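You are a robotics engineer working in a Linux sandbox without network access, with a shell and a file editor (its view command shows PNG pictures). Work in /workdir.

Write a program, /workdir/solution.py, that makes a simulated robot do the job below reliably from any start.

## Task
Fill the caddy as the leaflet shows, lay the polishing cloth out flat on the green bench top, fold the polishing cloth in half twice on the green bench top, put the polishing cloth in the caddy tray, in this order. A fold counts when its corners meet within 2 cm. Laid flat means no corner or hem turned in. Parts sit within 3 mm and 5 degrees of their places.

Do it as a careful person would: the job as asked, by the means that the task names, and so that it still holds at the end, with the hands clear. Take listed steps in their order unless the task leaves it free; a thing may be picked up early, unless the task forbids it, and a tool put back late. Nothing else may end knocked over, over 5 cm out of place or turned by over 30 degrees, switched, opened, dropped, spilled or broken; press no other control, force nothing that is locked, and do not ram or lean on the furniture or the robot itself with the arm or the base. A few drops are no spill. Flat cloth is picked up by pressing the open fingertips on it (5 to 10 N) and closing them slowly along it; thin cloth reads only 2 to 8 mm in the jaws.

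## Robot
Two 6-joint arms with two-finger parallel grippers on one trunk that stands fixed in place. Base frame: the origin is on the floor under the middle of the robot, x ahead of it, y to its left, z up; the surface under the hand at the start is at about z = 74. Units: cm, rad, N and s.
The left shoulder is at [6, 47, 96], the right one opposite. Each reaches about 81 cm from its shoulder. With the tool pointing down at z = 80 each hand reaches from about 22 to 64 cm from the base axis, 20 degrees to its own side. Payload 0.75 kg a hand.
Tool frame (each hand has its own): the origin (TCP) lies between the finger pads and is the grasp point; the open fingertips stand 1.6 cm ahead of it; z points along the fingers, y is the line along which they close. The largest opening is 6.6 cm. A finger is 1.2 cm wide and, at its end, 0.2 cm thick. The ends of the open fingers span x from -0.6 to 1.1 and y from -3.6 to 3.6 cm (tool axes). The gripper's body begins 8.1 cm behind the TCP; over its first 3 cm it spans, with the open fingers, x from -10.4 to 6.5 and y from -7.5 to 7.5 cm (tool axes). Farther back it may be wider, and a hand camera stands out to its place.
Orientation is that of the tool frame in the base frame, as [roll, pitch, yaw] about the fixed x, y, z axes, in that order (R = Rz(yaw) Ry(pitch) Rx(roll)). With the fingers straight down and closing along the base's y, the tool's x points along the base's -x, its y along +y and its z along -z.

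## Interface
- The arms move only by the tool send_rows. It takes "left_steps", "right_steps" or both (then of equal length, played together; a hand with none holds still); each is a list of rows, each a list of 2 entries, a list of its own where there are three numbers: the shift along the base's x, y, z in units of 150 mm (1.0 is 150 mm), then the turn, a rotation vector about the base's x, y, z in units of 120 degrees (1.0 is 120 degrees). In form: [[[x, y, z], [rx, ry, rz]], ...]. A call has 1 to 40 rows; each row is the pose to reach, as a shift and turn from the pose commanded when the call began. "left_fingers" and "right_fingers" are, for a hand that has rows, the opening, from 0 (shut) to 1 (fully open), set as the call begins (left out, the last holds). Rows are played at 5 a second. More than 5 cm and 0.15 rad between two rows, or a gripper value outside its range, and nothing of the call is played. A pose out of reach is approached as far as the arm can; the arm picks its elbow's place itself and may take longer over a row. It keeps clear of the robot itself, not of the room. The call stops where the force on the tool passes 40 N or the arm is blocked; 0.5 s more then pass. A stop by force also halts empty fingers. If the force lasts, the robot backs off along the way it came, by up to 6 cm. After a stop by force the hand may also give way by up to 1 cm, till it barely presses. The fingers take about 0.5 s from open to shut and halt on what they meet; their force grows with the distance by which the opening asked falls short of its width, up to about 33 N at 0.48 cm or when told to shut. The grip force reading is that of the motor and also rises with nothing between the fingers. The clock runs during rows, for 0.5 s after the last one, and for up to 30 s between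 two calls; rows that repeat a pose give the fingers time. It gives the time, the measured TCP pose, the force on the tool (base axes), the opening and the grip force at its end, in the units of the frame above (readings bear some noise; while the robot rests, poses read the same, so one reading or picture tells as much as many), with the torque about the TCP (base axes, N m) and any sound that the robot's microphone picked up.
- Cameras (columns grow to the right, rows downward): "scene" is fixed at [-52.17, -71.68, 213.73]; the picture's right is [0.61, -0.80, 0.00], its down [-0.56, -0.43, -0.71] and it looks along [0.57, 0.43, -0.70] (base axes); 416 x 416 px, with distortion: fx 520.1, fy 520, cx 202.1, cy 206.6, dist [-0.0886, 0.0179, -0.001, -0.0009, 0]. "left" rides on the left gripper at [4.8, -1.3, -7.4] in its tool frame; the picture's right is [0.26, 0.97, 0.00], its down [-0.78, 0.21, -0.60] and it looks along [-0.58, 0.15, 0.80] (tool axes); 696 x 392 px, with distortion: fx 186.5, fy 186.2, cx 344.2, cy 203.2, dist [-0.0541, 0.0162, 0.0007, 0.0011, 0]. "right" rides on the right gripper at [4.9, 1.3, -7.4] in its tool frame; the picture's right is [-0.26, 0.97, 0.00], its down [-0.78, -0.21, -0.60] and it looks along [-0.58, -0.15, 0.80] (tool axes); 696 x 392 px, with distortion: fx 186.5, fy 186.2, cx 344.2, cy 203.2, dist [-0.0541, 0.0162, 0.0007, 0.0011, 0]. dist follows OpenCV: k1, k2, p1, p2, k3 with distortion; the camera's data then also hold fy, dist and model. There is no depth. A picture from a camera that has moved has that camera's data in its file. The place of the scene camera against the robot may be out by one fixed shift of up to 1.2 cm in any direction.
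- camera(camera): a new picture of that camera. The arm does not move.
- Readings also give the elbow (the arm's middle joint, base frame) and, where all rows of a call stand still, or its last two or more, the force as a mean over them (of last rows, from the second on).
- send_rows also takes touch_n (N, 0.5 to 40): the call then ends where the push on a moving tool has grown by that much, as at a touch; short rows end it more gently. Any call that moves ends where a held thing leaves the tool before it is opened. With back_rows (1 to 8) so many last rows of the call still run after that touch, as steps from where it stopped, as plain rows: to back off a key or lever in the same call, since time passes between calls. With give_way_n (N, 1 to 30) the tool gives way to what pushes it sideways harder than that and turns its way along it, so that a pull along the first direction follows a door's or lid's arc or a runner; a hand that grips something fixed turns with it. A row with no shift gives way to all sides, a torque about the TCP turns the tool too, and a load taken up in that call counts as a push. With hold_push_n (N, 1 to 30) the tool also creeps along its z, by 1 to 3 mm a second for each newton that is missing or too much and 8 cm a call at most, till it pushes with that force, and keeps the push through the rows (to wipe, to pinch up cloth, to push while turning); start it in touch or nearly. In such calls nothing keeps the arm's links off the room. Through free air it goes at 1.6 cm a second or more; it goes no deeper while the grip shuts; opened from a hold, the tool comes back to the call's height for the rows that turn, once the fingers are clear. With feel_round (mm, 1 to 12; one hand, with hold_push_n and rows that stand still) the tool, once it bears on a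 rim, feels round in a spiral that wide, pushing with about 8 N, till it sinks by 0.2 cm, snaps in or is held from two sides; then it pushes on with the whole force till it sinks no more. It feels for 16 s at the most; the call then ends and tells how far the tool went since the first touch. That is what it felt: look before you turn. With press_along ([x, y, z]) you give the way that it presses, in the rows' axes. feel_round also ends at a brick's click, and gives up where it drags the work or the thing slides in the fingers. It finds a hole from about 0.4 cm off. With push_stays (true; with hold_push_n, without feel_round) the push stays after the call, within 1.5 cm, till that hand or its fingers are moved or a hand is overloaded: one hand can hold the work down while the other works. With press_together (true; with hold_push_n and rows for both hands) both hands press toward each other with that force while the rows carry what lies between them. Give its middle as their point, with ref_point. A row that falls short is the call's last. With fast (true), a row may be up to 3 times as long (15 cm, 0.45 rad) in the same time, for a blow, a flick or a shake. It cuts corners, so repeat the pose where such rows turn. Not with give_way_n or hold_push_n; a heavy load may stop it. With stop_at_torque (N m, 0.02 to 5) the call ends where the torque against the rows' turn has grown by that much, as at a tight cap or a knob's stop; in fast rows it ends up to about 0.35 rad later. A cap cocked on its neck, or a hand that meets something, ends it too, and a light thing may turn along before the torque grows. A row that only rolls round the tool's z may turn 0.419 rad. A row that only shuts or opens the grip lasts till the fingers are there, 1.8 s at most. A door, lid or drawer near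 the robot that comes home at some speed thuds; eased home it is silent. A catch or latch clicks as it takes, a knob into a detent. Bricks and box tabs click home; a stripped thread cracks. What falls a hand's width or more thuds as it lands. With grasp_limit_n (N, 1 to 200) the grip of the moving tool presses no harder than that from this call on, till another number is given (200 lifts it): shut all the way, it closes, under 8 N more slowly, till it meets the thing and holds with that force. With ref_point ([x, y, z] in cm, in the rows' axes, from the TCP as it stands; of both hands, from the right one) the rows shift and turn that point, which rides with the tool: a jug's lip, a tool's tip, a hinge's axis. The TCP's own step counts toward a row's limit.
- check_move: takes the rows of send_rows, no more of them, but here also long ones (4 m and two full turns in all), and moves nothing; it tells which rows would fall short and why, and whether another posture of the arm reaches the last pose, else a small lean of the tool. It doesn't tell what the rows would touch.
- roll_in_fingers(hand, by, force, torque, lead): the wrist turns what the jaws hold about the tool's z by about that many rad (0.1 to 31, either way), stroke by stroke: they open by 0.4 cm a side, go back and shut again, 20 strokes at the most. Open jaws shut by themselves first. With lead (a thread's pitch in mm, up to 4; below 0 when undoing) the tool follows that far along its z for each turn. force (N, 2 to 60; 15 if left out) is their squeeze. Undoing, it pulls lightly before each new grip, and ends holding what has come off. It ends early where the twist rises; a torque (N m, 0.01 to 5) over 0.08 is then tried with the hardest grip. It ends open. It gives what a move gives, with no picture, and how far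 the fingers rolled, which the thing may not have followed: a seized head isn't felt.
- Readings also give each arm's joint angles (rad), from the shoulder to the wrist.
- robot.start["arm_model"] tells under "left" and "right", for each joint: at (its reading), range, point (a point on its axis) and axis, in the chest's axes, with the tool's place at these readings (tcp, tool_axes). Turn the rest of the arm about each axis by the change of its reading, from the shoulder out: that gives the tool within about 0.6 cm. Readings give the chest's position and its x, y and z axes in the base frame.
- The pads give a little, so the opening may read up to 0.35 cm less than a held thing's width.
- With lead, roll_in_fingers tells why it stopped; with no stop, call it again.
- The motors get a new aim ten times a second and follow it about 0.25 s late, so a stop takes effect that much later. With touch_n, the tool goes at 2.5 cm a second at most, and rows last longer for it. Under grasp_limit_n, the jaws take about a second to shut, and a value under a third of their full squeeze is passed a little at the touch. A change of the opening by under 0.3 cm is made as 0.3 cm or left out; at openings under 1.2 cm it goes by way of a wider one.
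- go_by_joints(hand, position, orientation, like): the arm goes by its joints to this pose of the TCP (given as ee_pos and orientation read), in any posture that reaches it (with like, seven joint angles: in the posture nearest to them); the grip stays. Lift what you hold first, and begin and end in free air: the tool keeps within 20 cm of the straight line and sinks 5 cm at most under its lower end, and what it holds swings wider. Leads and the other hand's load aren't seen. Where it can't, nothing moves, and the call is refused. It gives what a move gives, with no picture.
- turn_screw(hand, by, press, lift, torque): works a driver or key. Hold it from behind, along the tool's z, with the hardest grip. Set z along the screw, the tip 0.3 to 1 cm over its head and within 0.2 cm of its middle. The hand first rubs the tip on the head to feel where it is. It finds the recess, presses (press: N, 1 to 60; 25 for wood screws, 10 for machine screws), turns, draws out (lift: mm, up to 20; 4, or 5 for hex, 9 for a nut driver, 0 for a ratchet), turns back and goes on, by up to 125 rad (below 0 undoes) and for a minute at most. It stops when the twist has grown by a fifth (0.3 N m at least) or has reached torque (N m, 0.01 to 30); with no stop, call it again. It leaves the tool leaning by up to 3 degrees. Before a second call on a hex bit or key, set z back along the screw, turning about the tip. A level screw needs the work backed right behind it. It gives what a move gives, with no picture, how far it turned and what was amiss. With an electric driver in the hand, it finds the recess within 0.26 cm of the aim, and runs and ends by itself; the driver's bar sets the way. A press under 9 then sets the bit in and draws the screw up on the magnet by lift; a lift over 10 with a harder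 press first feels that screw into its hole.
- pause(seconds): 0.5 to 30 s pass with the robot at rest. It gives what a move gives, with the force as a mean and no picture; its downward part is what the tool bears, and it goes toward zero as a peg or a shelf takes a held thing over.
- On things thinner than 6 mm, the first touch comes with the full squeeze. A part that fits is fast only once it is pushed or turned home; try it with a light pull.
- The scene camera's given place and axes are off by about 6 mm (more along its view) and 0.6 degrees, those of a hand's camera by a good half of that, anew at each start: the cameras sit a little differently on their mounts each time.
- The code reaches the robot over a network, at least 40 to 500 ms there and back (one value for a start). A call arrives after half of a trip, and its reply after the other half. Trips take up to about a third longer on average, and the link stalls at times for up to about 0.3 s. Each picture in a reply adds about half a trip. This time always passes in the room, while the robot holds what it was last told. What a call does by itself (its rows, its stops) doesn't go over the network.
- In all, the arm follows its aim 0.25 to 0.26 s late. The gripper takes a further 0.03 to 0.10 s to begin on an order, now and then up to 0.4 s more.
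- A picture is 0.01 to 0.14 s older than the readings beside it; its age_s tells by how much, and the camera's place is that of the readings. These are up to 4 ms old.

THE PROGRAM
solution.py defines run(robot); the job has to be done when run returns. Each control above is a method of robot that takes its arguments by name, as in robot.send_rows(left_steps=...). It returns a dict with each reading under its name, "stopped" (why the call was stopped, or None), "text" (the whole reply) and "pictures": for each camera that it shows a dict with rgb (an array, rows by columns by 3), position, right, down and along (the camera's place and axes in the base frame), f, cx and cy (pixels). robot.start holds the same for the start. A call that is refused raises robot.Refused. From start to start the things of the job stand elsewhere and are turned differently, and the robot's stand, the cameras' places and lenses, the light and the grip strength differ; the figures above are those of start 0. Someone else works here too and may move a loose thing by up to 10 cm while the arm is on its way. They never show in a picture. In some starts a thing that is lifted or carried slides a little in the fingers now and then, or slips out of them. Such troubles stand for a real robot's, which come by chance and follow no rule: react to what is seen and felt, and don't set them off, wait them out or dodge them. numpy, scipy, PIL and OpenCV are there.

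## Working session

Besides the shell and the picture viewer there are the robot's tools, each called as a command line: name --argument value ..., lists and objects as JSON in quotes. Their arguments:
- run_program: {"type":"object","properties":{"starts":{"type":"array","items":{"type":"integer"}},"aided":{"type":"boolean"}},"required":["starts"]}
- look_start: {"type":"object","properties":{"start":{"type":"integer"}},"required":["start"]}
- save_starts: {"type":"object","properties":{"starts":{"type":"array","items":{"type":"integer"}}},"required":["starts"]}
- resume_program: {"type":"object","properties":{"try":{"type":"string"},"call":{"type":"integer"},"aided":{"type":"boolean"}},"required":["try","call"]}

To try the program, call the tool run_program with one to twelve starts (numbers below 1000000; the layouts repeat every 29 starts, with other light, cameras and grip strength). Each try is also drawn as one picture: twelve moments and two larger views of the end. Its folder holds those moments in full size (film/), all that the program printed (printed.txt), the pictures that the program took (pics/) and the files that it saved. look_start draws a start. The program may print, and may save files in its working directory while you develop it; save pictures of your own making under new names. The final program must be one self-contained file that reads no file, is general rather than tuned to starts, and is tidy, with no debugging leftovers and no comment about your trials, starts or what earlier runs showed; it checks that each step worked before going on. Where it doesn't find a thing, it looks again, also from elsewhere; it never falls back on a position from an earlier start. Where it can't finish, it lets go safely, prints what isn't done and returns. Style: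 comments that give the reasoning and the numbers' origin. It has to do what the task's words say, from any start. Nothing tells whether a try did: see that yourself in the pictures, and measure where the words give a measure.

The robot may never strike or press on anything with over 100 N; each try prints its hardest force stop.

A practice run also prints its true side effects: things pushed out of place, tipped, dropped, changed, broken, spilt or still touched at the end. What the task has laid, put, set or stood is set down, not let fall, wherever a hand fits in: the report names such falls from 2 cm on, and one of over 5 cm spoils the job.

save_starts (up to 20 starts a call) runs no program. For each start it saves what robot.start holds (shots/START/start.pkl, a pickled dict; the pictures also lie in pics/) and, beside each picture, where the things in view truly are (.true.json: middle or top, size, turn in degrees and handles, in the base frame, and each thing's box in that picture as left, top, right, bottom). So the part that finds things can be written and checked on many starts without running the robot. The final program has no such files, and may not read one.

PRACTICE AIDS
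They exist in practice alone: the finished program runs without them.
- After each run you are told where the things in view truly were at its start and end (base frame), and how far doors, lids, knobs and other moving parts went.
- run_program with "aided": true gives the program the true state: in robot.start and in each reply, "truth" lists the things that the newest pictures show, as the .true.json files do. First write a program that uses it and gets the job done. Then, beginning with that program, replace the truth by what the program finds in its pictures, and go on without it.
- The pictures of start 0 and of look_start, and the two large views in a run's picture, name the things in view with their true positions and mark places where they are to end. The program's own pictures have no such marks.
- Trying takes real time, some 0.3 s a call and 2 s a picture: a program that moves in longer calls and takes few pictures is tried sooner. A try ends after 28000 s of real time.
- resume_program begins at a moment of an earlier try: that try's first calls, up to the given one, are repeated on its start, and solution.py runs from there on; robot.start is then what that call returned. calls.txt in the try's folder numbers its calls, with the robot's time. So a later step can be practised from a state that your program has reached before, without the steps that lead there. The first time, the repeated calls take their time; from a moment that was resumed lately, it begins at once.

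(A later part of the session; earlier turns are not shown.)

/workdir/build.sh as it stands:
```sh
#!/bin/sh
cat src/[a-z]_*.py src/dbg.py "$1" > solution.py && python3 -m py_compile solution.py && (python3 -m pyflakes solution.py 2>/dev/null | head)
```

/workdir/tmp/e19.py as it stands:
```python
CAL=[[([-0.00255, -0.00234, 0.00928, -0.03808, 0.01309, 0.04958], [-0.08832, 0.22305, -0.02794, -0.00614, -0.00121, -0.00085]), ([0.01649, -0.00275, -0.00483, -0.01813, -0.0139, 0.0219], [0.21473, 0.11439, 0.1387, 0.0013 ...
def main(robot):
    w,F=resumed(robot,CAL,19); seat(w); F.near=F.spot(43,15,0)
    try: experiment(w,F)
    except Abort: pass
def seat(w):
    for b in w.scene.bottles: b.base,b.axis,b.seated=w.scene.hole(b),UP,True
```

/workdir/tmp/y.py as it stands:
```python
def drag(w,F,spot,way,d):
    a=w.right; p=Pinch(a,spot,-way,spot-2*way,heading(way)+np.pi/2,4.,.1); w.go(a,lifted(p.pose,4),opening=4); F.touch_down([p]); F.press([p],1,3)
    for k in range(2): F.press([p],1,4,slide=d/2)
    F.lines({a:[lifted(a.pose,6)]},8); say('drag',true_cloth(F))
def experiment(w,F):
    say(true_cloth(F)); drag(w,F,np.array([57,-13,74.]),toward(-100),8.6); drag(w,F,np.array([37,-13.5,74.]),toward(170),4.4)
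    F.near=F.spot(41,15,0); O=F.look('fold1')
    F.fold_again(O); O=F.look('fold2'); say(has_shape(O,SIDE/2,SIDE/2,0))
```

View /workdir/tmp/v.png

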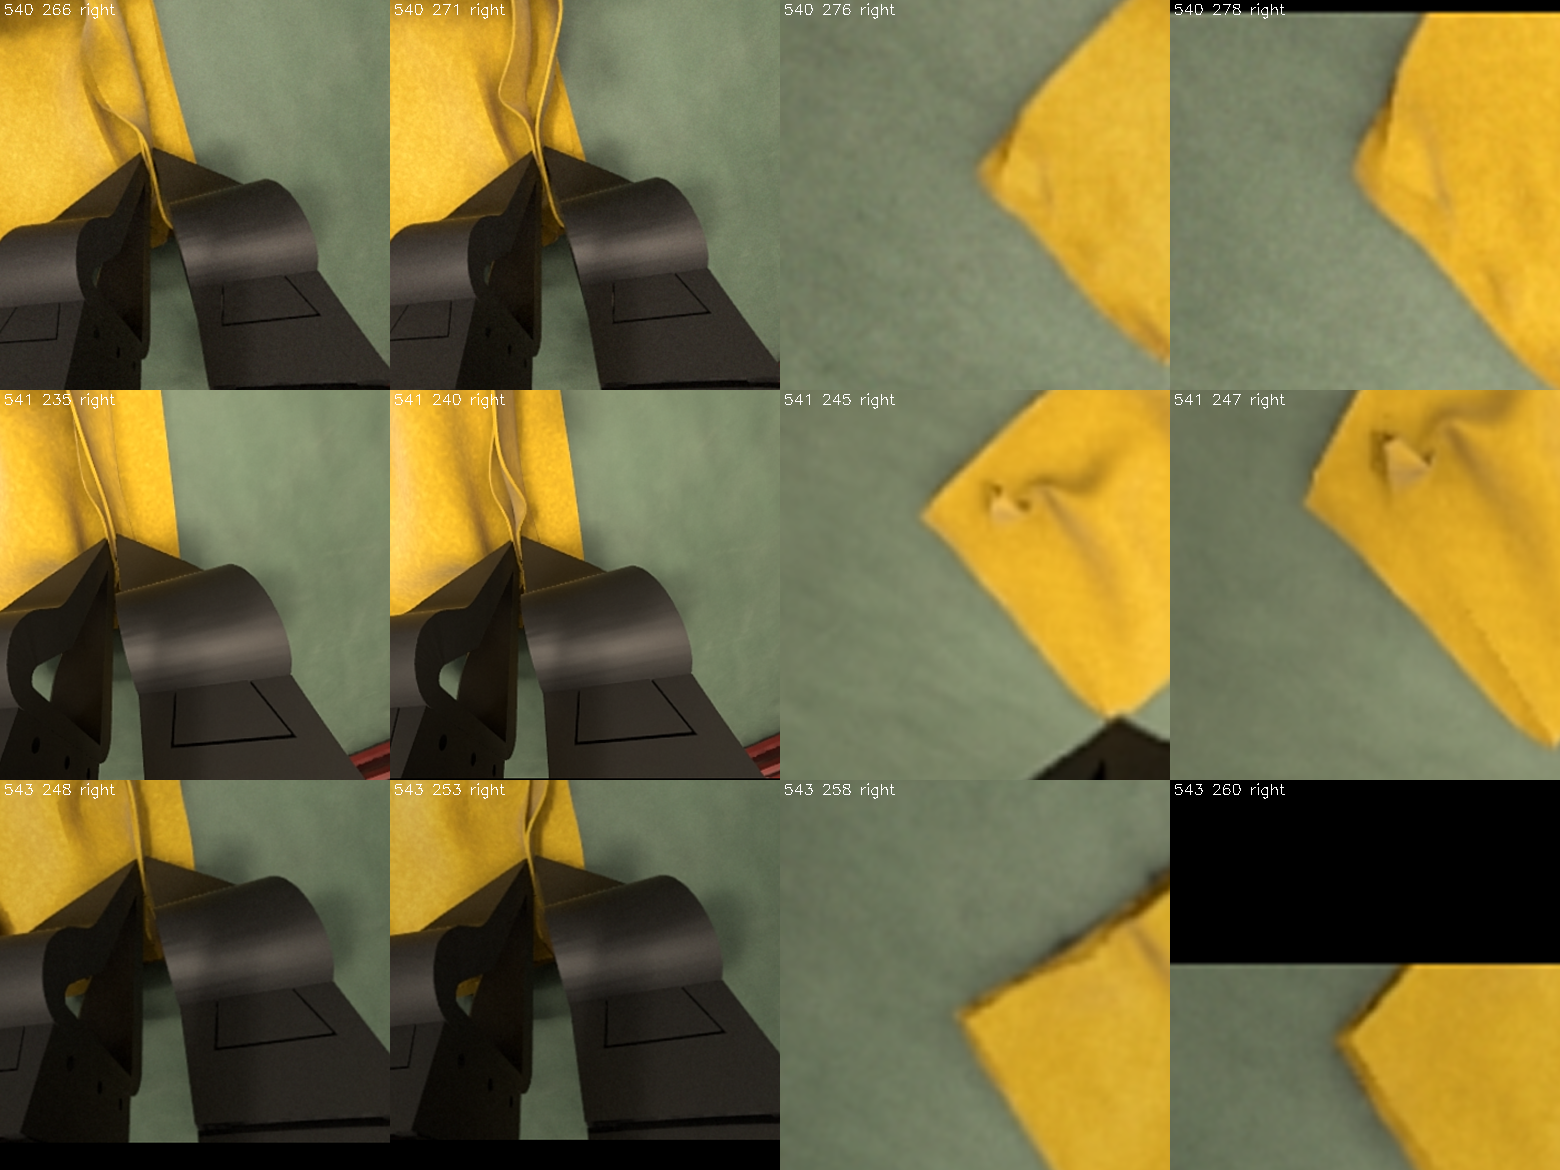

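View /workdir/tmp/v2.png

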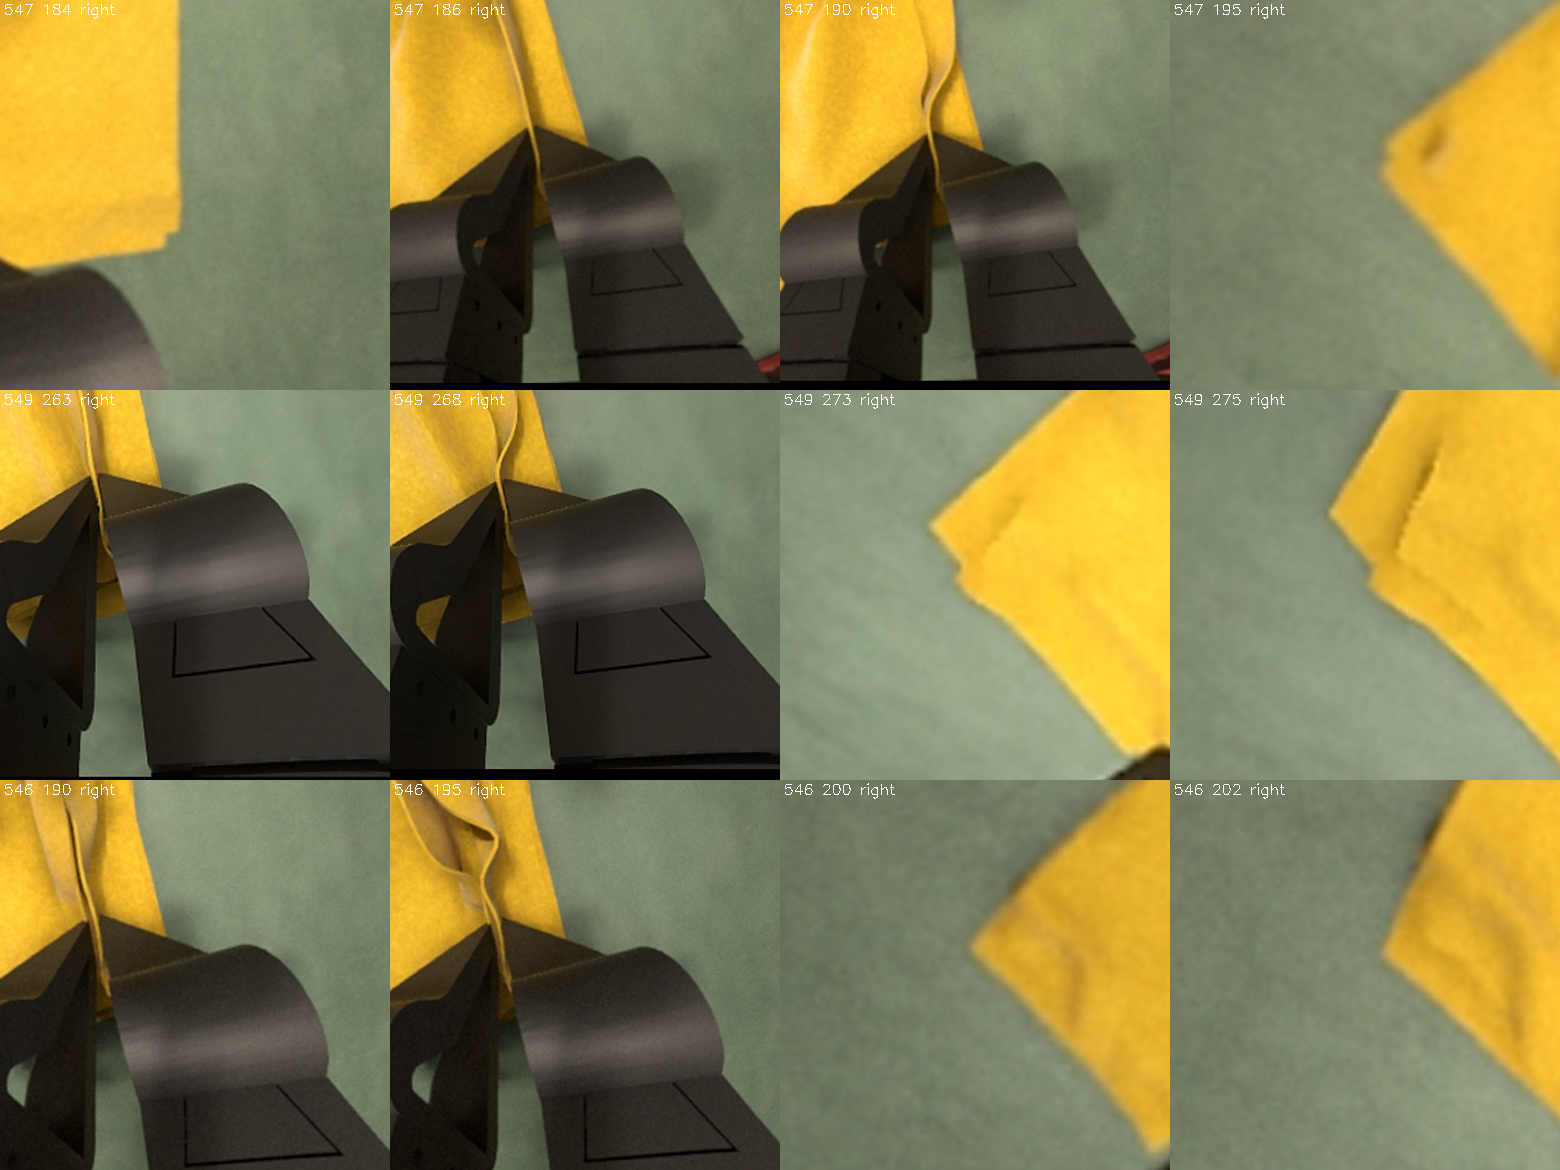

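```bash
cd /workdir; ls -d runs/*resume* runs/*_from* 2>/dev/null | head; ls runs | sed 's/_start.*//' | uniq -c | tr '\n' ' '; cat src/dbg.py; cat tmp/x.py
```

```text
      1 003       4 004       3 005       4 006       1 007      12 008       4 009       4 010       8 011       9 012       6 014       8 015      12 016      12 017       1 018       1 019       1 020       1 021       1 022      12 023      12 024      12 025      12 026       1 027       1 028       1 029       1 030       1 031       1 032      12 033       1 034       1 035       1 036       1 037       1 038       1 039       1 040       1 041       1 042       1 043       1 044       1 045      12 046       1 047       1 048       1 049       1 050       1 051       1 052       1 053       1 054       1 055      12 056      12 057      12 058 import pickle, time
RANGE=[[-3.05433,3.05433],[-1.81514,1.22173],[0,0],[0.03491,3.10669],[-3.05433,3.05433],[-1.8326,2.19911],[-3.05433,3.05433]]
MODEL={'left':{'point':[0,[6,47,0]],'range':RANGE},'right':{'point':[0,[6,-47,0]],'range':RANGE}}
class Spy:
    """development only: logs every call"""
    def __init__(s,robot): s._r=robot; s.start=dict(robot.start); s.start.setdefault('arm_model',MODEL); s.start.setdefault('chest position',[0,0,96]); s.Refused=robot.Refused; s.log=[]; s.last=robot.start; s.t=0; s.n=0
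    def __getattr__(s,name):
        f=getattr(s._r,name)
        def call(**k):
            r=f(**k); s.last=r; s.t=r.get('time_s',s.t)
            d={a:b for a,b in r.items() if a!='pictures'}; d.update(call=name,args=k,n=len(s.log)+1)
            if name=='camera': d['pic']={a:b for a,b in r['pictures'][k['camera']].items() if a!='rgb'}
            s.log.append(d); s.n=len(s.log); return r
        return call
    def truth(s,name):
        for d in s.log[::-1]+[s.start]:
            for t in d.get('truth') or []:
                if name in t['name']: return t
    def save(s): pickle.dump(s.log,open('log.pkl','wb'))
LOG=open('log.txt','w')
def _f(x): return np.round(x,2).tolist() if isinstance(x,(np.ndarray,float,np.floating)) else [_f(y) for y in x] if isinstance(x,(list,tuple)) else x
def say(*a):
    print(*[_f(x) for x in a],file=LOG,flush=True)
def run(robot):
    spy=Spy(robot)
    try: main(spy)
    except Exception:
        import traceback; say(traceback.format_exc()); print('EXC',traceback.format_exc()[-200:])
    finally: spy.save()
KEY=dict(oil='oil',wax='wax',lube='lubricant',gloss='gloss',string='cleaner')
def true_of(f,b):
    """estimated middle less the true one, both in the caddy's frame"""
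    r=f.rig.robot; t=r.truth(KEY[b.name]); c=r.truth('care caddy')
    if not t or not c: return ''
    o,R=caddy_pose(f.scene.caddy); true=(np.array(t['centre'])-[*c['centre'][:2],74])@rot_z(np.radians(c['yaw']+90))
    return f"err {np.round((b.at(b.height/2)-o)@R-true,2).tolist()} tilt {t['tilt']}/{np.degrees(np.arccos(b.axis[2])):.1f}"

class Abort(Exception): pass
NTROUBLE=[0,3]
def abort_check():
    NTROUBLE[0]+=1
    if NTROUBLE[0]>=NTROUBLE[1]: raise Abort('too many troubles')
def true_corners(f):
    r=f.rig.robot; t=r.truth('polishing'); c=r.truth('care caddy')
    if not t or not c: return None,None
    if 'frame' not in r.__dict__: r.frame=(f.scene.caddy.copy(),np.array([*c['centre'][:2],74]),rot_z(np.radians(c['yaw']+90)))
    return in_caddy(r.frame[0],(np.array(t['own_corners'])-r.frame[1])@r.frame[2]),t
def true_cloth(f):
    C,t=true_corners(f)
    return '' if C is None else f"T{(C-[0,0,74]).round(1).tolist()} open {t['lies_open']} top {t['top_z']}".replace(', ',',')
def true_tip(f,p):
    C,t=true_corners(f)
    if C is None: return ''
    i=norm((C-p)[:,:2]).argmin(); return f"c{i} {(p-C[i])[:2].round(1).tolist()}"
def dump(f,O,tag):
    """top view of a survey"""
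    half,sc=25,6; m=np.array([45,f.edge-17]); n=2*half*sc; a=half-np.arange(n)/sc
    cells=grid(m[0]+a,m[1]+a,74.1); im=np.zeros((n,n,3),np.float32)
    for v in O.views[::-1]:
        u=v.project(cells); k=sample(v.free,u)>.99; im[k]=sample(v.rgb,u)[k]
    px=lambda p:(int((m[1]+half-p[1])*sc),int((m[0]+half-p[0])*sc))
    for p,h in zip(O.points[::3],O.hidden[::3]): cv2.circle(im,px(p),0,(255,0,0) if h else (0,0,255))
    for d,t,i,_ in O.corners()[:5]: cv2.putText(im,f'{d:.1f}',px(t-1.5*i),0,.4,(0,0,0))
    C=true_corners(f)[0]
    for k,c in enumerate([] if C is None else C): cv2.circle(im,px(c),3+k,(255,0,255) if c[2]<74.4 else (255,255,255))
    cv2.putText(im,f'{START} {f.rig.robot.n} {tag}',(2,12),0,.45,(255,255,255))
    cv2.imwrite(f'top_{f.rig.robot.n:04d}.png',np.clip(im,0,255).astype(np.uint8)[...,::-1])
import os
START=int(os.getcwd().split('start')[-1].split('_')[0]) if 'start' in os.getcwd() else 0
def true_near(f,arm):
    C,t=true_corners(f)
    if C is None: return ''
    p,R=arm.pose; i=norm(C-p).argmin(); return f"c{i} in tool {((C[i]-p)@R).round(1).tolist()}"
def tipz(p):
    a=p.arm; P,R=a.pose; s=-np.sign(R[:,1]@p.across); t=min((P+R@[x,s*a.width/2,TIP] for x in(-.6,1.1)),key=lambda t:t[2])
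    return [float((t-p.tip)@p.inward),float(t[2]-74),a.width,float(a.force[2])]
import os
START=int(os.getcwd().split('start')[-1].split('_')[0]) if 'start' in os.getcwd() else 0
D=np.radians
def quick(robot):
    """calibration only"""
    w=Workplace(robot); place=w.find_caddy(); w.scene=Scene(w.rig.arms,place); c=Calibration(w.rig.arms,place)
    w.calibrate(w.left,c); w.park(w.left); w.calibrate(w.right,c); w.scene.front=24.8
    pickle.dump(([(a.offsets,a.mount) for a in w.rig.arms],w.scene.caddy,None,None,24.8),open('cal.pkl','wb'))
    return w
def corners(w,tag=''):
    r=w.rig.robot; t=r.truth('polishing'); c=r.truth('care caddy')['centre']
    C=in_caddy(w.scene.caddy,np.array(t['own_corners'])-[c[0],c[1],74]); say('  T',tag,r.n,round(r.t),C.round(1).tolist(),t['lies_open'],t['top_z']); return C,t
Z=[[[0,0,0],[0,0,0]]]
```

```bash
cd /workdir; cat src/k_spread.py src/g_work.py
```

```text
# ---------------------------------------------------------------- spreading the cloth

NEAR_X = 28.5                         # where the spread cloth's near edge is to lie
AHEAD = np.array([1.0, 0.0, 0.0])
HANG = np.array([37.0, 0.0, 130.0])   # from here the cloth hangs within both hands' reach


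def toward(degrees):
    return flat(np.radians(degrees))


class Spreading(Handling):
    """Lays the cloth out flat.

    Whatever hangs lowest is a corner, and under that hangs the opposite one. Stretched between
    the two, the cloth is laid down as a doubled triangle, whose top layer ends in a third corner.
    From two neighbouring corners it hangs open. Corners that trail as it is laid come to lie
    flat, so it is laid away from the robot first, and then back by those.
    """

    def __init__(self, work):
        super().__init__(work)
        # The cloth's left edge: clear of the caddy, and where both hands reach it.
        self.edge = min(self.scene.caddy[1] - 15, 3.0)
        self.near = np.array([48, self.scene.caddy[1] - 53, BENCH_Z])
        # The near hem is laid a little stretched, or it keeps a wrinkle.
        self.endings = [(self.spot(NEAR_X, -0.3, 0.1), toward(-45)), (self.spot(NEAR_X, SIDE + 0.3, 0.1), toward(45))]

    def spot(self, x, across, height):
        """A point so far to the right of the cloth's left edge and so high over the bench."""
        return np.array([x, self.edge - across, BENCH_Z + height])

    def look(self, tag=""):
        self.work.park(self.left)
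        outline = self.survey(self.near)
        self.near = outline.middle
        corners, gap = outline.quadrangle()  # say(
        dump(self, outline, tag); say("LOOK", tag, self.rig.robot.n, self.rig.robot.t, len(outline.views), round(outline.area / SIDE ** 2, 3), norm(corners - np.roll(corners, 1, 0)), round(float(gap), 2), true_cloth(self))
        return outline

    def hang_up(self, outline):
        """The right hand pinches the cloth near a tip of its outline, and lifts it."""
        cells = (outline.middle + grid(*[np.arange(-24, 24.1, 0.75)] * 2, 0.0)).reshape(-1, 3)
        tips = np.array([tip for _, tip, _, _ in outline.corners()] or [outline.middle])
        costs = 3 * np.maximum(2.8 - outline.depth(cells), 0) + norm(cells[:, None] - tips).min(1)
        costs += np.maximum(norm((cells - self.right.shoulder)[:, :2]) - 56, 0) - 0.5 * norm(cells - outline.middle)
        costs += 3 * np.maximum(6 - self.scene.caddy_distance(cells), 0) + 3 * np.maximum(self.scene.front + 4 - cells[:, 0], 0)
        spot = cells[costs.argmin()]
        inward = unit(outline.middle - spot + 0.01 * AHEAD)
        lines = [(spot, flat(heading(inward) + turn), abs(turn)) for turn in (0, 0.5, -0.5, 1, -1)]
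        pinch, = self.best_of(self.choices(self.right, spot, inward, lines, 5.0))
        self.work.go(self.right, self.scene.raised(self.right, pinch.pose, 12), opening=pinch.opening)
        say("  heap", true_tip(self, spot))
        if not self.pinch_up(pinch):
            raise Trouble("the cloth couldn't be pinched up")
        self.carry({self.right: [(at_height(0.8 * spot + 0.2 * HANG, 108), pinch.yaw),
                                 (HANG, self.right.bearing(HANG) + np.pi / 2)]}, 18)

    def go_round(self, arm, turn):
        """Move the level, open hand on an arc round the hanging cloth, to point at it from there."""
        now = wrap(heading(arm.pose[1][:, 2]) - arm.bearing(HANG))
        turns = np.linspace(now, turn, 2 + int(abs(turn - now) / 0.2))[1:]
        self.rig.move(arm, *[aimed(at_height(HANG, 94), 18, arm.bearing(HANG) + t, 90) for t in turns], speed=25, hold=2)

    def look_round(self, arm, holder):
        """The cloth hanging from the other hand, seen from straight on and from both sides."""
        self.work.go(arm, aimed(at_height(HANG, 94), 18, arm.bearing(HANG), 90), opening=MAX_OPENING)
        views = [self.rig.look(arm)]
        for side in (-1, 1):
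            self.go_round(arm, side * arm.side * np.pi / 4)
            views.append(self.rig.look(arm))
        hanging = Hanging(views, tips_of(holder.pose))
        say("HANG", arm.name, self.rig.robot.n, self.rig.robot.t, hanging.length, hanging.tip, true_cloth(self))
        if hanging.tip[2] < 102.5 or holder.pose[0][2] < HANG[2] - 5:
            return hanging
        # Seen from far below, a tip can't be told from what hangs in front of it.
        self.carry({holder: [(HANG - 12 * UP, yaw_of(holder.pose[1]))]})
        return self.look_round(arm, holder)

    def take_tip(self, arm, hanging, height):
        """Shut the level jaws so high above the hanging cloth's tip, and tell whether they hold it."""
        tail, point = hanging.section(height + 1.4, 5), hanging.section(height, 3).mean(0)
        yaw = min(arm.bearing(HANG) + np.radians([45, -45]), key=lambda a: np.ptp(tail @ flat(a + np.pi / 2)))
        self.go_round(arm, yaw - arm.bearing(HANG))
        # Low down the wrist has to clear the robot's platform, higher up its straight posture.
        before, pose = (aimed(point, short, yaw, 75 + 1.2 * (point[2] - 88)) for short in (9, 0))
        self.rig.move(arm, before)
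        self.rig.move(arm, pose, speed=10, hold=2)
        self.rig.shut(arm)
        say("  grip", arm.name, self.rig.robot.n, np.degrees(yaw).round(), arm.pose[0], arm.pose[0] - pose[0], arm.width, true_near(self, arm))
        if self.holds(arm):
            self.rig.move(arm, (pose[0], rot_z(arm.bearing(pose[0]) - yaw) @ pose[1]))
            return True
        self.rig.move(arm, before, opening=MAX_OPENING)
        self.go_round(arm, 0)
        return False

    def pass_on(self, arm, other, length):
        """The hand that holds the tip lifts it, as the other one lets go."""
        # The old hold goes round and down to its own side first, so that the cloth doesn't fall far.
        spots = np.linspace(tips_of(arm.pose), at_height(HANG, 110), 4)[1:]
        aparts = min(0.88 * length, 27) * unit([[0, other.side, up] for up in (0.7, 0.1, -0.4)])
        self.carry({arm: [(spot, arm.bearing(spot)) for spot in spots],
                    other: [(spot, other.bearing(spot)) for spot in spots + aparts]}, 18, lean=0.6)
        self.rig.jaws(other, MAX_OPENING)
        self.rig.swing(other, (other.pose[0] - 12 * flat(other.bearing(HANG)) + 3 * UP, other.pose[1]))
        # From jaws that lie one above the other, the cloth hangs straightest.
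        self.carry({arm: [(HANG, arm.bearing(HANG) - arm.side * np.pi / 2)]}, 12, hold=3)

    def take_diagonal(self):
        """Pass the cloth from hand to hand till they hold opposite corners; return how far apart."""
        free, holder, misses = self.left, self.right, 0
        for enough in (35, 35, 34, 33, 32, 32):
            hanging = self.look_round(free, holder)
            if not self.take_tip(free, hanging, 2.5 if misses else 1.6):
                # Turned another way, it shows another outline.
                misses += 1
                yaw = holder.bearing(HANG) - holder.side * (0.5 if misses % 2 else 2.3)
                self.carry({holder: [(tips_of(holder.pose), yaw)]}, hold=5)
            elif hanging.length > enough:     # from a corner it hangs 44 cm, less the grip and its curling
                return min(hanging.length + (-0.4 if misses else 0.5), 38.5)
            else:
                self.pass_on(free, holder, hanging.length)
                free, holder, misses = holder, free, 0
        raise Trouble("two opposite corners were not found")

    def bring_both(self, ends, yaws, rises=(0.25, 0.55, 0.85, 1), shares=(0, 0.15, 0.55, 1), lean=0.0):
        """Bring both hands to their ends, upward first, with the cloth between them kept as taut."""
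        starts, ends = np.array([tips_of(arm.pose) for arm in self.rig.arms]), np.array(ends)
        lines = np.array([starts[1] - starts[0], ends[1] - ends[0]])
        ways = {}
        for arm, start, end, yaw, side in zip(self.rig.arms, starts, ends, yaws, (-1, 1)):
            first = wrap(yaw_of(arm.pose[1]) - arm.bearing(start)) + arm.bearing(start)
            last = wrap(yaw - arm.bearing(end)) + arm.bearing(end)
            ways[arm] = []
            for share, rise in zip(shares, rises):
                middle = starts.mean(0) + (ends - starts).mean(0) * [share, share, rise]
                half = unit([1 - share, share] @ unit(lines)) * ([1 - share, share] @ norm(lines)) / 2
                ways[arm].append((middle + side * half, first + (last - first) * share))
        self.carry(ways, 16, hold=4, lean=lean)
        say("  hang", self.rig.robot.t, np.degrees(yaws).round(), norm(lines[1]), true_cloth(self))

    def lay(self, ways, yaws, lean=0.0, above=3.0):
        """Lift the cloth till it hangs clear above the start of both hands' ways, and lead it along them."""
        self.bring_both([way[0] + above * UP for way in ways], yaws, lean=lean)
        self.rig.look()  # say(
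        self.carry({arm: [(spot, yaw) for spot in way] for arm, way, yaw in zip(self.rig.arms, ways, yaws)}, 11, lean=lean)
        say("  laid", true_cloth(self))

    def lay_triangle(self, span):
        """Stretch the diagonal and lay the two halves on each other; the left hand keeps hold."""
        yaws, steps = (-np.pi / 2, np.pi / 2), (0.25, 0.5, 0.75, 1)
        self.bring_both([self.spot(44, 1.5 + across, 35) for across in (0, span)], yaws, steps, steps)
        ways = [glide(self.spot(30, 1.5 + across, 0), AHEAD, 24, 3) for across in (0, span)]
        self.carry({arm: [(spot, yaw) for spot in (way[0] + 4 * UP, *way)]
                    for arm, way, yaw in zip(self.rig.arms, ways, yaws)}, 12, lean=0.35)
        self.release({self.right: 3 * toward(-90)})
        return self.spot(50, 1.5 + span / 2, 0)

    def take_apex(self, near):
        """The right hand pinches the triangle's top layer, which may end 7 cm short of the lower one."""
        pinch = None
        for depth in (0, 9, 6.5):
            if pinch:
                self.undo(pinch)
            outline = Outline([self.view_of(self.right, near - 3 * AHEAD, 30)], self.scene)
            outline.views = [self.rig.last_view]; dump(self, outline, "apex"); say("APEX", depth, self.rig.robot.n, self.rig.robot.t, true_cloth(self))
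            points = outline.points[np.abs(outline.points[:, 1] - near[1]) < 13]
            if outline.area < 150 or not len(points):
                raise Trouble("the cloth's free corners were not seen")
            tip = points[points[:, 0].argmax()]
            if depth:
                spot = tip - AHEAD * np.clip(tip[0] - 36.5, 6.5, depth)
                spots = [(spot, flat(turn), abs(abs(turn) - 0.8)) for turn in np.arange(-1.2, 1.3, 0.4)]
                choices = self.choices(self.right, tip, -AHEAD, spots)
            else:
                choices = self.at_corner(self.right, outline, tip, -AHEAD)
            pinch = self.take(self.best_of(choices, beside=self.left.pose)[0], outline, 9.0)
            if self.right.width < 0.29:       # a pleat of one layer reads up to 0.27 cm
                break
        return pinch

    def lay_away(self, lengths, acrosses, yaws):
        """Draw the cloth out away from the robot, from so far below each hand and right of its edge.

        Its lower end is let down in front of the bench, whose edge then combs the corners out.
        The hands stay above the bottles till the near hem is well on the bench, and sink short of them.
        """
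        front = self.scene.front
        ways = [[self.spot(x, 1 + across, max(length - less, 10))
                 for x, less in ((front - 3.3, 1), (front - 3.3, 9), (33, 14), (44, 17), (56.5, 17.5))]
                + [self.spot(52.5, 1 + across, 5.5)] for length, across in zip(lengths, acrosses)]
        self.lay(ways, yaws, 0.25)
        self.release({arm: 0 * AHEAD for arm in self.rig.arms}, 3.0)
        self.near = self.spot(43, SIDE / 2, 0)

    def near_corners(self, outline):
        """The outline's near left and near right tip, each as doubt, tip and inward direction."""
        corners, found = outline.corners(), []
        for way in (toward(135), toward(-135)):
            point = outline.points[(outline.points @ way).argmax()]
            close = [corner[:3] for corner in corners if norm(corner[1] - point) < 3]
            found.append(close[0] if close else (9.0, point, -way))
        say("  near", [(doubt, true_tip(self, tip), round(np.degrees(heading(inward)))) for doubt, tip, inward in found], norm(found[0][1] - found[1][1]))
        return found

    def take_both(self, outline, pinches):
        """Make two pinches, one after the other, since each draws the cloth along a little."""
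        return [self.take(pinch, outline) for pinch in pinches]

    def turn_round(self, outline, corners):
        """Lay the cloth away from the robot by its near tips, so that the far ones come near."""
        pinches = self.best_of(*(self.at_corner(arm, outline, tip, inward, 1.8)
                                 for arm, (_, tip, inward) in zip(self.rig.arms, corners)))
        # Where the holds lie on the cloth, going by its near hem and the better of its corners.
        point, hem = outline.longest_edge(-AHEAD)
        lengths = [SIDE - (pinch.hold - point) @ np.cross(UP, hem) for pinch in pinches]
        left = corners[0][1] if corners[0][0] < corners[1][0] else corners[1][1] - SIDE * hem
        acrosses = np.array([(pinch.spot - left) @ hem for pinch in pinches])
        say("  turn", np.degrees(heading(hem)), lengths, acrosses)
        pinches = self.take_both(outline, pinches)
        self.lay_away(np.clip(lengths, 17, 29), acrosses - acrosses[0] + np.clip(acrosses[0], 2, 7), [pinch.yaw for pinch in pinches])

    def lay_flat(self, outline, corners):
        """Let the cloth hang from its near hem and draw it out toward the robot."""
        choices, hem = [], unit(corners[1][1] - corners[0][1])
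        square = np.cross(UP, hem)
        for arm, (_, tip, _), ending in zip(self.rig.arms, corners, self.endings):
            # Square to the hem and 2.5 cm from the corner, a pleat can be drawn out again.
            edge = outline.points[norm(outline.points - tip - hem * arm.side * 2.5).argmin()]
            choices.append(self.choices(arm, tip, unit(hem * arm.side + square),
                                        [(edge + square * (PINCH / 2 + 1), square, 0)], ending=ending))
        pinches = self.take_both(outline, self.best_of(*choices))
        laid = [pinch.moved(*ending) for pinch, ending in zip(pinches, self.endings)]
        self.lay([glide(p.hold, AHEAD, NEAR_X + SIDE - p.hold[0], 4.5) for p in laid], [p.yaw for p in laid])
        self.undo(*laid)
        self.near = self.spot(NEAR_X + 14, SIDE / 2, 0)

    def open_out(self, outline):
        """Get from any heap to the cloth lying open."""
        self.hang_up(outline)
        pinch = self.take_apex(self.lay_triangle(self.take_diagonal()))
        span = max(norm(tips_of(self.left.pose) - tips_of(self.right.pose)), 22)
        self.lay_away([SIDE - 2, SIDE - 0.7 * norm(pinch.hold - pinch.tip)], [2, 1.5 + span], (-np.pi / 2, pinch.yaw))

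    @staticmethod
    def lies_flat(outline):
        corners, gap = outline.quadrangle()
        return gap < 1.1 and np.abs(norm(corners - np.roll(corners, 1, 0)) - SIDE).max() < 1.3

    def spread(self, outline, anew=False):
        """Work on the cloth till it lies flat, and return its outline; anew, it is taken up in any case."""
        troubles, turns, laid = 0, 0, False
        for attempt in range(14):
            if self.lies_flat(outline) and (attempt or not anew):
                return outline
            if self.rig.robot.t > LIMIT[0]: raise Abort("late")  # say(
            corners = self.near_corners(outline)
            apart = norm(corners[0][1] - corners[1][1])
            # A side that is folded in seldom comes out by turning the cloth round more than twice.
            stuck = troubles > 1 or turns > 1 + 2 * (apart > SIDE - 1.5)
            try:
                if outline.area < 0.55 * SIDE ** 2 or not 18 < apart < SIDE + 2 or stuck:
                    last = "open_out"  # say(
                    if self.rig.robot.t > LIMIT[0] - 130: raise Abort("late")  # say(
                    turns, laid = 0, False
                    self.open_out(outline)
                elif not troubles and not laid and apart > SIDE - 1.5 and all(
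                        doubt < 1.6 and tip[0] > self.scene.front + 1 for doubt, tip, _ in corners):
                    last = "lay_flat"  # say(
                    turns, laid = 0, True         # a hem that this leaves tucked under would stay so a second time
                    self.lay_flat(outline, corners)
                else:
                    last = "turn_round"  # say(
                    turns, laid = turns + 1, False
                    self.turn_round(outline, corners)
                troubles = 0
            except Trouble as trouble:
                say("TROUBLE", last, trouble); last = "let_go"
                troubles += 1
                self.let_go()
            outline = self.look(last)
        raise Trouble("the cloth wouldn't lie flat")

    def let_go(self):
        """After a mishap: lower what is still held onto the bench, open the jaws and rise."""
        holders = [arm for arm in self.rig.arms if self.holds(arm)]
        # One hand is enough to lower the cloth, and two might pull against each other.
        for arm in sorted(self.rig.arms, key=lambda arm: arm in holders[-1:]):
            if arm in holders[-1:] and tips_of(arm.pose)[2] > BENCH_Z + 4:
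                # It is lifted clear of the caddy and the bench's edge, and let down on free bench.
                self.near = self.spot(42, 16 - 3 * arm.side, 3)
                spots = [at_height(0.7 * tips_of(arm.pose) + 0.3 * HANG, 118), at_height(self.near, 118), self.near]
                with suppress(Trouble):
                    self.carry({arm: [(spot, arm.bearing(spot)) for spot in spots]}, 16)
            self.rig.jaws(arm, 4.0)
            if arm.pose[0][2] < ABOVE_ALL:
                self.rig.swing(arm, self.scene.raised(arm, arm.pose, ABOVE_ALL - arm.pose[0][2]), speed=12)
            self.work.park(arm)
LIMIT = [1e9]  # say(


# ---------------------------------------------------------------- getting to know the workplace

# Views as the point looked at (from the caddy's middle), the distance, the heading (degrees off
# the bearing from the shoulder), the tilt and the roll. Those of the caddy differ in every joint,
# so that the calibration can tell the joints' errors apart.
CADDY_VIEWS = {
    "left": [((4, 0), 26, 0, 10, 0), ((4, 0), 22, 0, 28, 60), ((8, 0), 17, 0, 20, -70),
             ((4, 0), 22, -69, 25, 0), ((4, 0), 22, 57, 25, 0)],
    "right": [((4, 0), 38, 0, 50, 0), ((4, 0), 34, -17, 48, 60), ((4, 0), 34, 11, 48, -60)]}
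BOARD_VIEWS = [((16, 16), 24, 12, 18, 0), ((10, 22), 23, -63, 25, 0), ((-9, 22), 23, -78, 15, 0),
               ((-9, 22), 23, 90, 20, 0), ((8, 24), 23, 65, 25, 0)]
WIDER_VIEWS = [((14, 38), 24, 30, 22, 0), ((-4, 42), 24, 0, 15, 0), ((-4, 40), 24, -70, 22, 0),
               ((20, 4), 22, 20, 30, 0), ((14, -20), 28, 0, 42, 0), ((-6, -22), 26, 0, 35, 0),
               ((-12, 4), 22, 60, 15, 0)]
ABOVE_ALL = BENCH_Z + 17              # the TCP is clear of every bottle at this height


class Workplace:
    """The rig, and what its cameras have found out about the arms and the bench."""

    def __init__(self, robot):
        self.rig = Rig(robot)
        self.left, self.right = self.rig.arms
        self.scene = None

    def go(self, arm, pose, opening=None, load=None, speed=20.0):
        """Move through free air to the pose; load is the bottle in the hand."""
        balls = hand_balls(max(arm.width, opening or 0))
        if load:
            balls = np.vstack([balls, load.balls()])
        poses = self.scene.route(arm, pose, balls, load) if self.scene else [pose]
        stopped = self.rig.swing(arm, *poses, opening=opening, speed=speed, hold=2)
        if stopped and norm(arm.pose[0] - pose[0]) > 1.5:
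            raise Trouble(f"the {arm.name} hand was stopped on its way: {stopped}")

    def park(self, arm):
        """Bring a hand up and to its own side, out of the other's way."""
        self.go(arm, (arm.shoulder + [30, 8 * arm.side, 4], tool(0.25 * arm.side)))

    def views(self, arm, table):
        """The pictures from those of a table's views that the arm reaches, one at a time."""
        for (dx, dy), distance, turn, tilt, roll in table:
            target = at_height(self.scene.caddy[:2] + [dx, dy], BENCH_Z + 2)
            pose = aimed(target, distance, arm.bearing(target) + np.radians(turn), tilt, roll)
            if arm.reaches(pose):
                self.go(arm, pose, opening=0, speed=24)
                yield self.rig.look(arm)

    def find_caddy(self):
        """The caddy's rough place, from the first pictures and as many more as it takes."""
        pictures = self.rig.robot.start["pictures"]
        views = [View(pictures["scene"])] + [View(pictures[arm.name], arm) for arm in self.rig.arms]
        self.park(self.right)
        for y, enough in ((None, 0.75), (22, 0.55), (5, 0.5), (45, 0.3)):
            if y:
                self.go(self.left, aimed([45, y, BENCH_Z], 30, self.left.bearing([45, y, 0]), 12), opening=0)
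                views.append(self.rig.look(self.left))
            place, score = match_caddy(views)
            if score > enough:
                return place
        raise Trouble("the caddy was not found")

    def get_acquainted(self):
        """Find the caddy, calibrate both arms on it, then find the bottles."""
        self.scene = Scene(self.rig.arms, self.find_caddy())
        calibration = Calibration(self.rig.arms, self.scene.caddy)
        views = self.calibrate(self.left, calibration) + list(self.views(self.left, BOARD_VIEWS))
        self.park(self.left)
        self.calibrate(self.right, calibration)
        self.park(self.right)
        for view in views:
            view.refresh()
        self.find_bottles(views)

    def calibrate(self, arm, calibration):
        views, used = [], 0
        for view in self.views(arm, CADDY_VIEWS[arm.name] * 2):
            views.append(view)
            used += calibration.add(view)
            self.scene.caddy = calibration.place
            if used == len(CADDY_VIEWS[arm.name]):
                break
        if used < 2:
            raise Trouble(f"the {arm.name} camera didn't make out the caddy")
        return views

    def caddy_in(self, view, reaches, spread):
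        """The caddy's origin and rotation as this view shows them, and how many edge points fit."""
        (p, axes), _, count = register(view, self.scene.caddy, reaches, spread, self.scene.known())
        rot = view.pose[1] @ axes.T
        say("  count", count)
        return view.pose[0] - rot @ p, rot, count

    def look_again(self):
        """Find everything anew, after something has turned out not to be where it was."""
        scene = self.scene
        views = list(self.views(self.left, CADDY_VIEWS["left"][:1]))
        scene.caddy = match_caddy(views + [self.rig.look()])[0]
        views += self.views(self.left, CADDY_VIEWS["left"][1:])
        scene.caddy = match_caddy(views)[0]
        for bottle in scene.bottles:
            bottle.base = scene.hole(bottle) if bottle.seated else None
        poses = [self.caddy_in(view, (8, 5, 3, 2.5), (1.0, 0.03)) for view in views]
        places = [[*p[:2], heading(rot[:, 0])] for p, rot, count in poses if count >= 35]
        if not places:
            raise Trouble("the caddy was not found again")
        scene.caddy = np.median(places, axis=0)
        self.find_bottles(views + list(self.views(self.left, BOARD_VIEWS)))

    def find_bottles(self, views):
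        """Find the bottles in the views, with more views and farther afield if one is missing."""
        scene = self.scene
        scene.find_furniture(views)
        for bottle in scene.bottles:
            bottle.base, bottle.axis = scene.hole(bottle), UP
            bottle.seated = bottle.seated and bottle.sits_in_hole(views)
            bottle.base = bottle.base if bottle.seated else None
        for span, least in (((-16, 45), 0.5), ((-42, 60), 0.3)):
            # The white stick is the hardest to tell, so the others are ruled out first.
            missing = sorted((b for b in scene.bottles if b.base is None), key=lambda b: b.colour is None)
            if missing and least < 0.5:
                views = views + list(self.views(self.left, WIDER_VIEWS))
            for bottle in missing:
                if bottle.search(views, np.arange(20, 80, 0.9), scene.caddy[1] + np.arange(*span, 0.9)) < least:
                    bottle.base = None
                else:
                    bottle.straighten()
```

```bash
cd /workdir; for r in 058_start548 058_start550 058_start543; do ls -l --time-style=full-iso runs/$r/top_* runs/$r/log.* runs/$r/cal.pkl runs/$r/film.png| awk '{print substr($7,1,8),$9}' | sed 's/runs.*start//' | tr '\n' ' '; echo; done; for d in runs/03[3-6]_* runs/04[6-9]_* runs/05[0-5]_*; do echo -n "$(basename $d) $(date -r $d/log.txt +%H:%M) ; "; done | tr ';' '\n' | awk '{k=substr($1,1,3); if(k!=p) print; p=k}' | tr '\n' ' '; cat tmp/r.py | head -40; cat b2.sh; grep -n "" runs/058_start547/calls.txt | sed -n '222,240p' | cut -c1-140
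```

```text
10:22:39 548/cal.pkl 00:00:00 548/film.png 10:45:51 548/log.pkl 10:45:51 548/log.txt 10:22:48 548/top_0021.png 10:28:48 548/top_0064.png 10:33:09 548/top_0085.png 10:39:36 548/top_0113.png 10:45:51 548/top_0141.png 
10:23:12 550/cal.pkl 00:00:00 550/film.png 10:56:37 550/log.pkl 10:56:37 550/log.txt 10:23:25 550/top_0023.png 10:30:18 550/top_0065.png 10:33:21 550/top_0081.png 10:37:06 550/top_0100.png 10:43:23 550/top_0135.png 10:47:21 550/top_0158.png 10:54:27 550/top_0207.png 
10:22:38 543/cal.pkl 00:00:00 543/film.png 11:08:03 543/log.pkl 11:08:03 543/log.txt 10:22:47 543/top_0021.png 10:28:32 543/top_0063.png 10:31:47 543/top_0078.png 10:36:38 543/top_0098.png 10:42:47 543/top_0130.png 10:48:00 543/top_0155.png 10:53:46 543/top_0185.png 10:56:20 543/top_0206.png 11:02:27 543/top_0260.png 11:05:24 543/top_0292.png 11:08:03 543/top_0325.png 
RUN=int(os.path.basename(os.getcwd())[:3]) if os.path.basename(os.getcwd())[:3].isdigit() else int(os.environ.get('RUN',19))
def resumed(robot,cal,cy):
    robot.start['pictures']={c:robot.camera(camera=c)['pictures'][c] for c in('left','right')}
    w=Workplace(robot)
    for a,(o,m) in zip(w.rig.arms,cal[0]): a.offsets,a.mount=np.array(o),np.array(m); a.goal=a.pose
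    w.scene=Scene(w.rig.arms,np.array(cal[1])); w.scene.front=24.8
    robot.frame=(w.scene.caddy.copy(),np.array([44.3,cy,74]),np.eye(3))
    return w,Folding(w)
def grab(F,p,steps=1,scoop=0.0,dip=0.0):
    """pinch with options; returns the spot where the jaws ended"""
    a=p.arm; pose=on_tips(p.spot,rot_of(np.cross(p.across,UP)*dip)@p.pose[1]); pose=lifted(pose,dip*p.opening/2-(.1 if dip else 0))
    F.lines({a:[lifted(pose,1.2)]},9,hold=1); F.rig.settle(a,lifted(pose,1.2),.25,2); F.lines({a:[lifted(pose,-.15)]},4,hold=1,free=False)
    F.press([p],1,5); say('  pressed',tips_of(a.pose)-p.spot,a.force[2])
    for k in range(steps):
        F.press([p],1-(k+1)/steps,3,slide=-scoop*p.opening/2/steps); say('   step',a.width,a.grip,tips_of(a.pose)-p.spot,F.rig.robot.t)
    say('  shut',true_cloth(F)); F.lines({a:[lifted(a.pose,2.5)]},6,hold=1); say('  up',a.width,a.grip,true_cloth(F))
#!/bin/sh
cat tmp/r.py tmp/e19.py tmp/y.py > tmp/e.py; ./build.sh tmp/e.py
```

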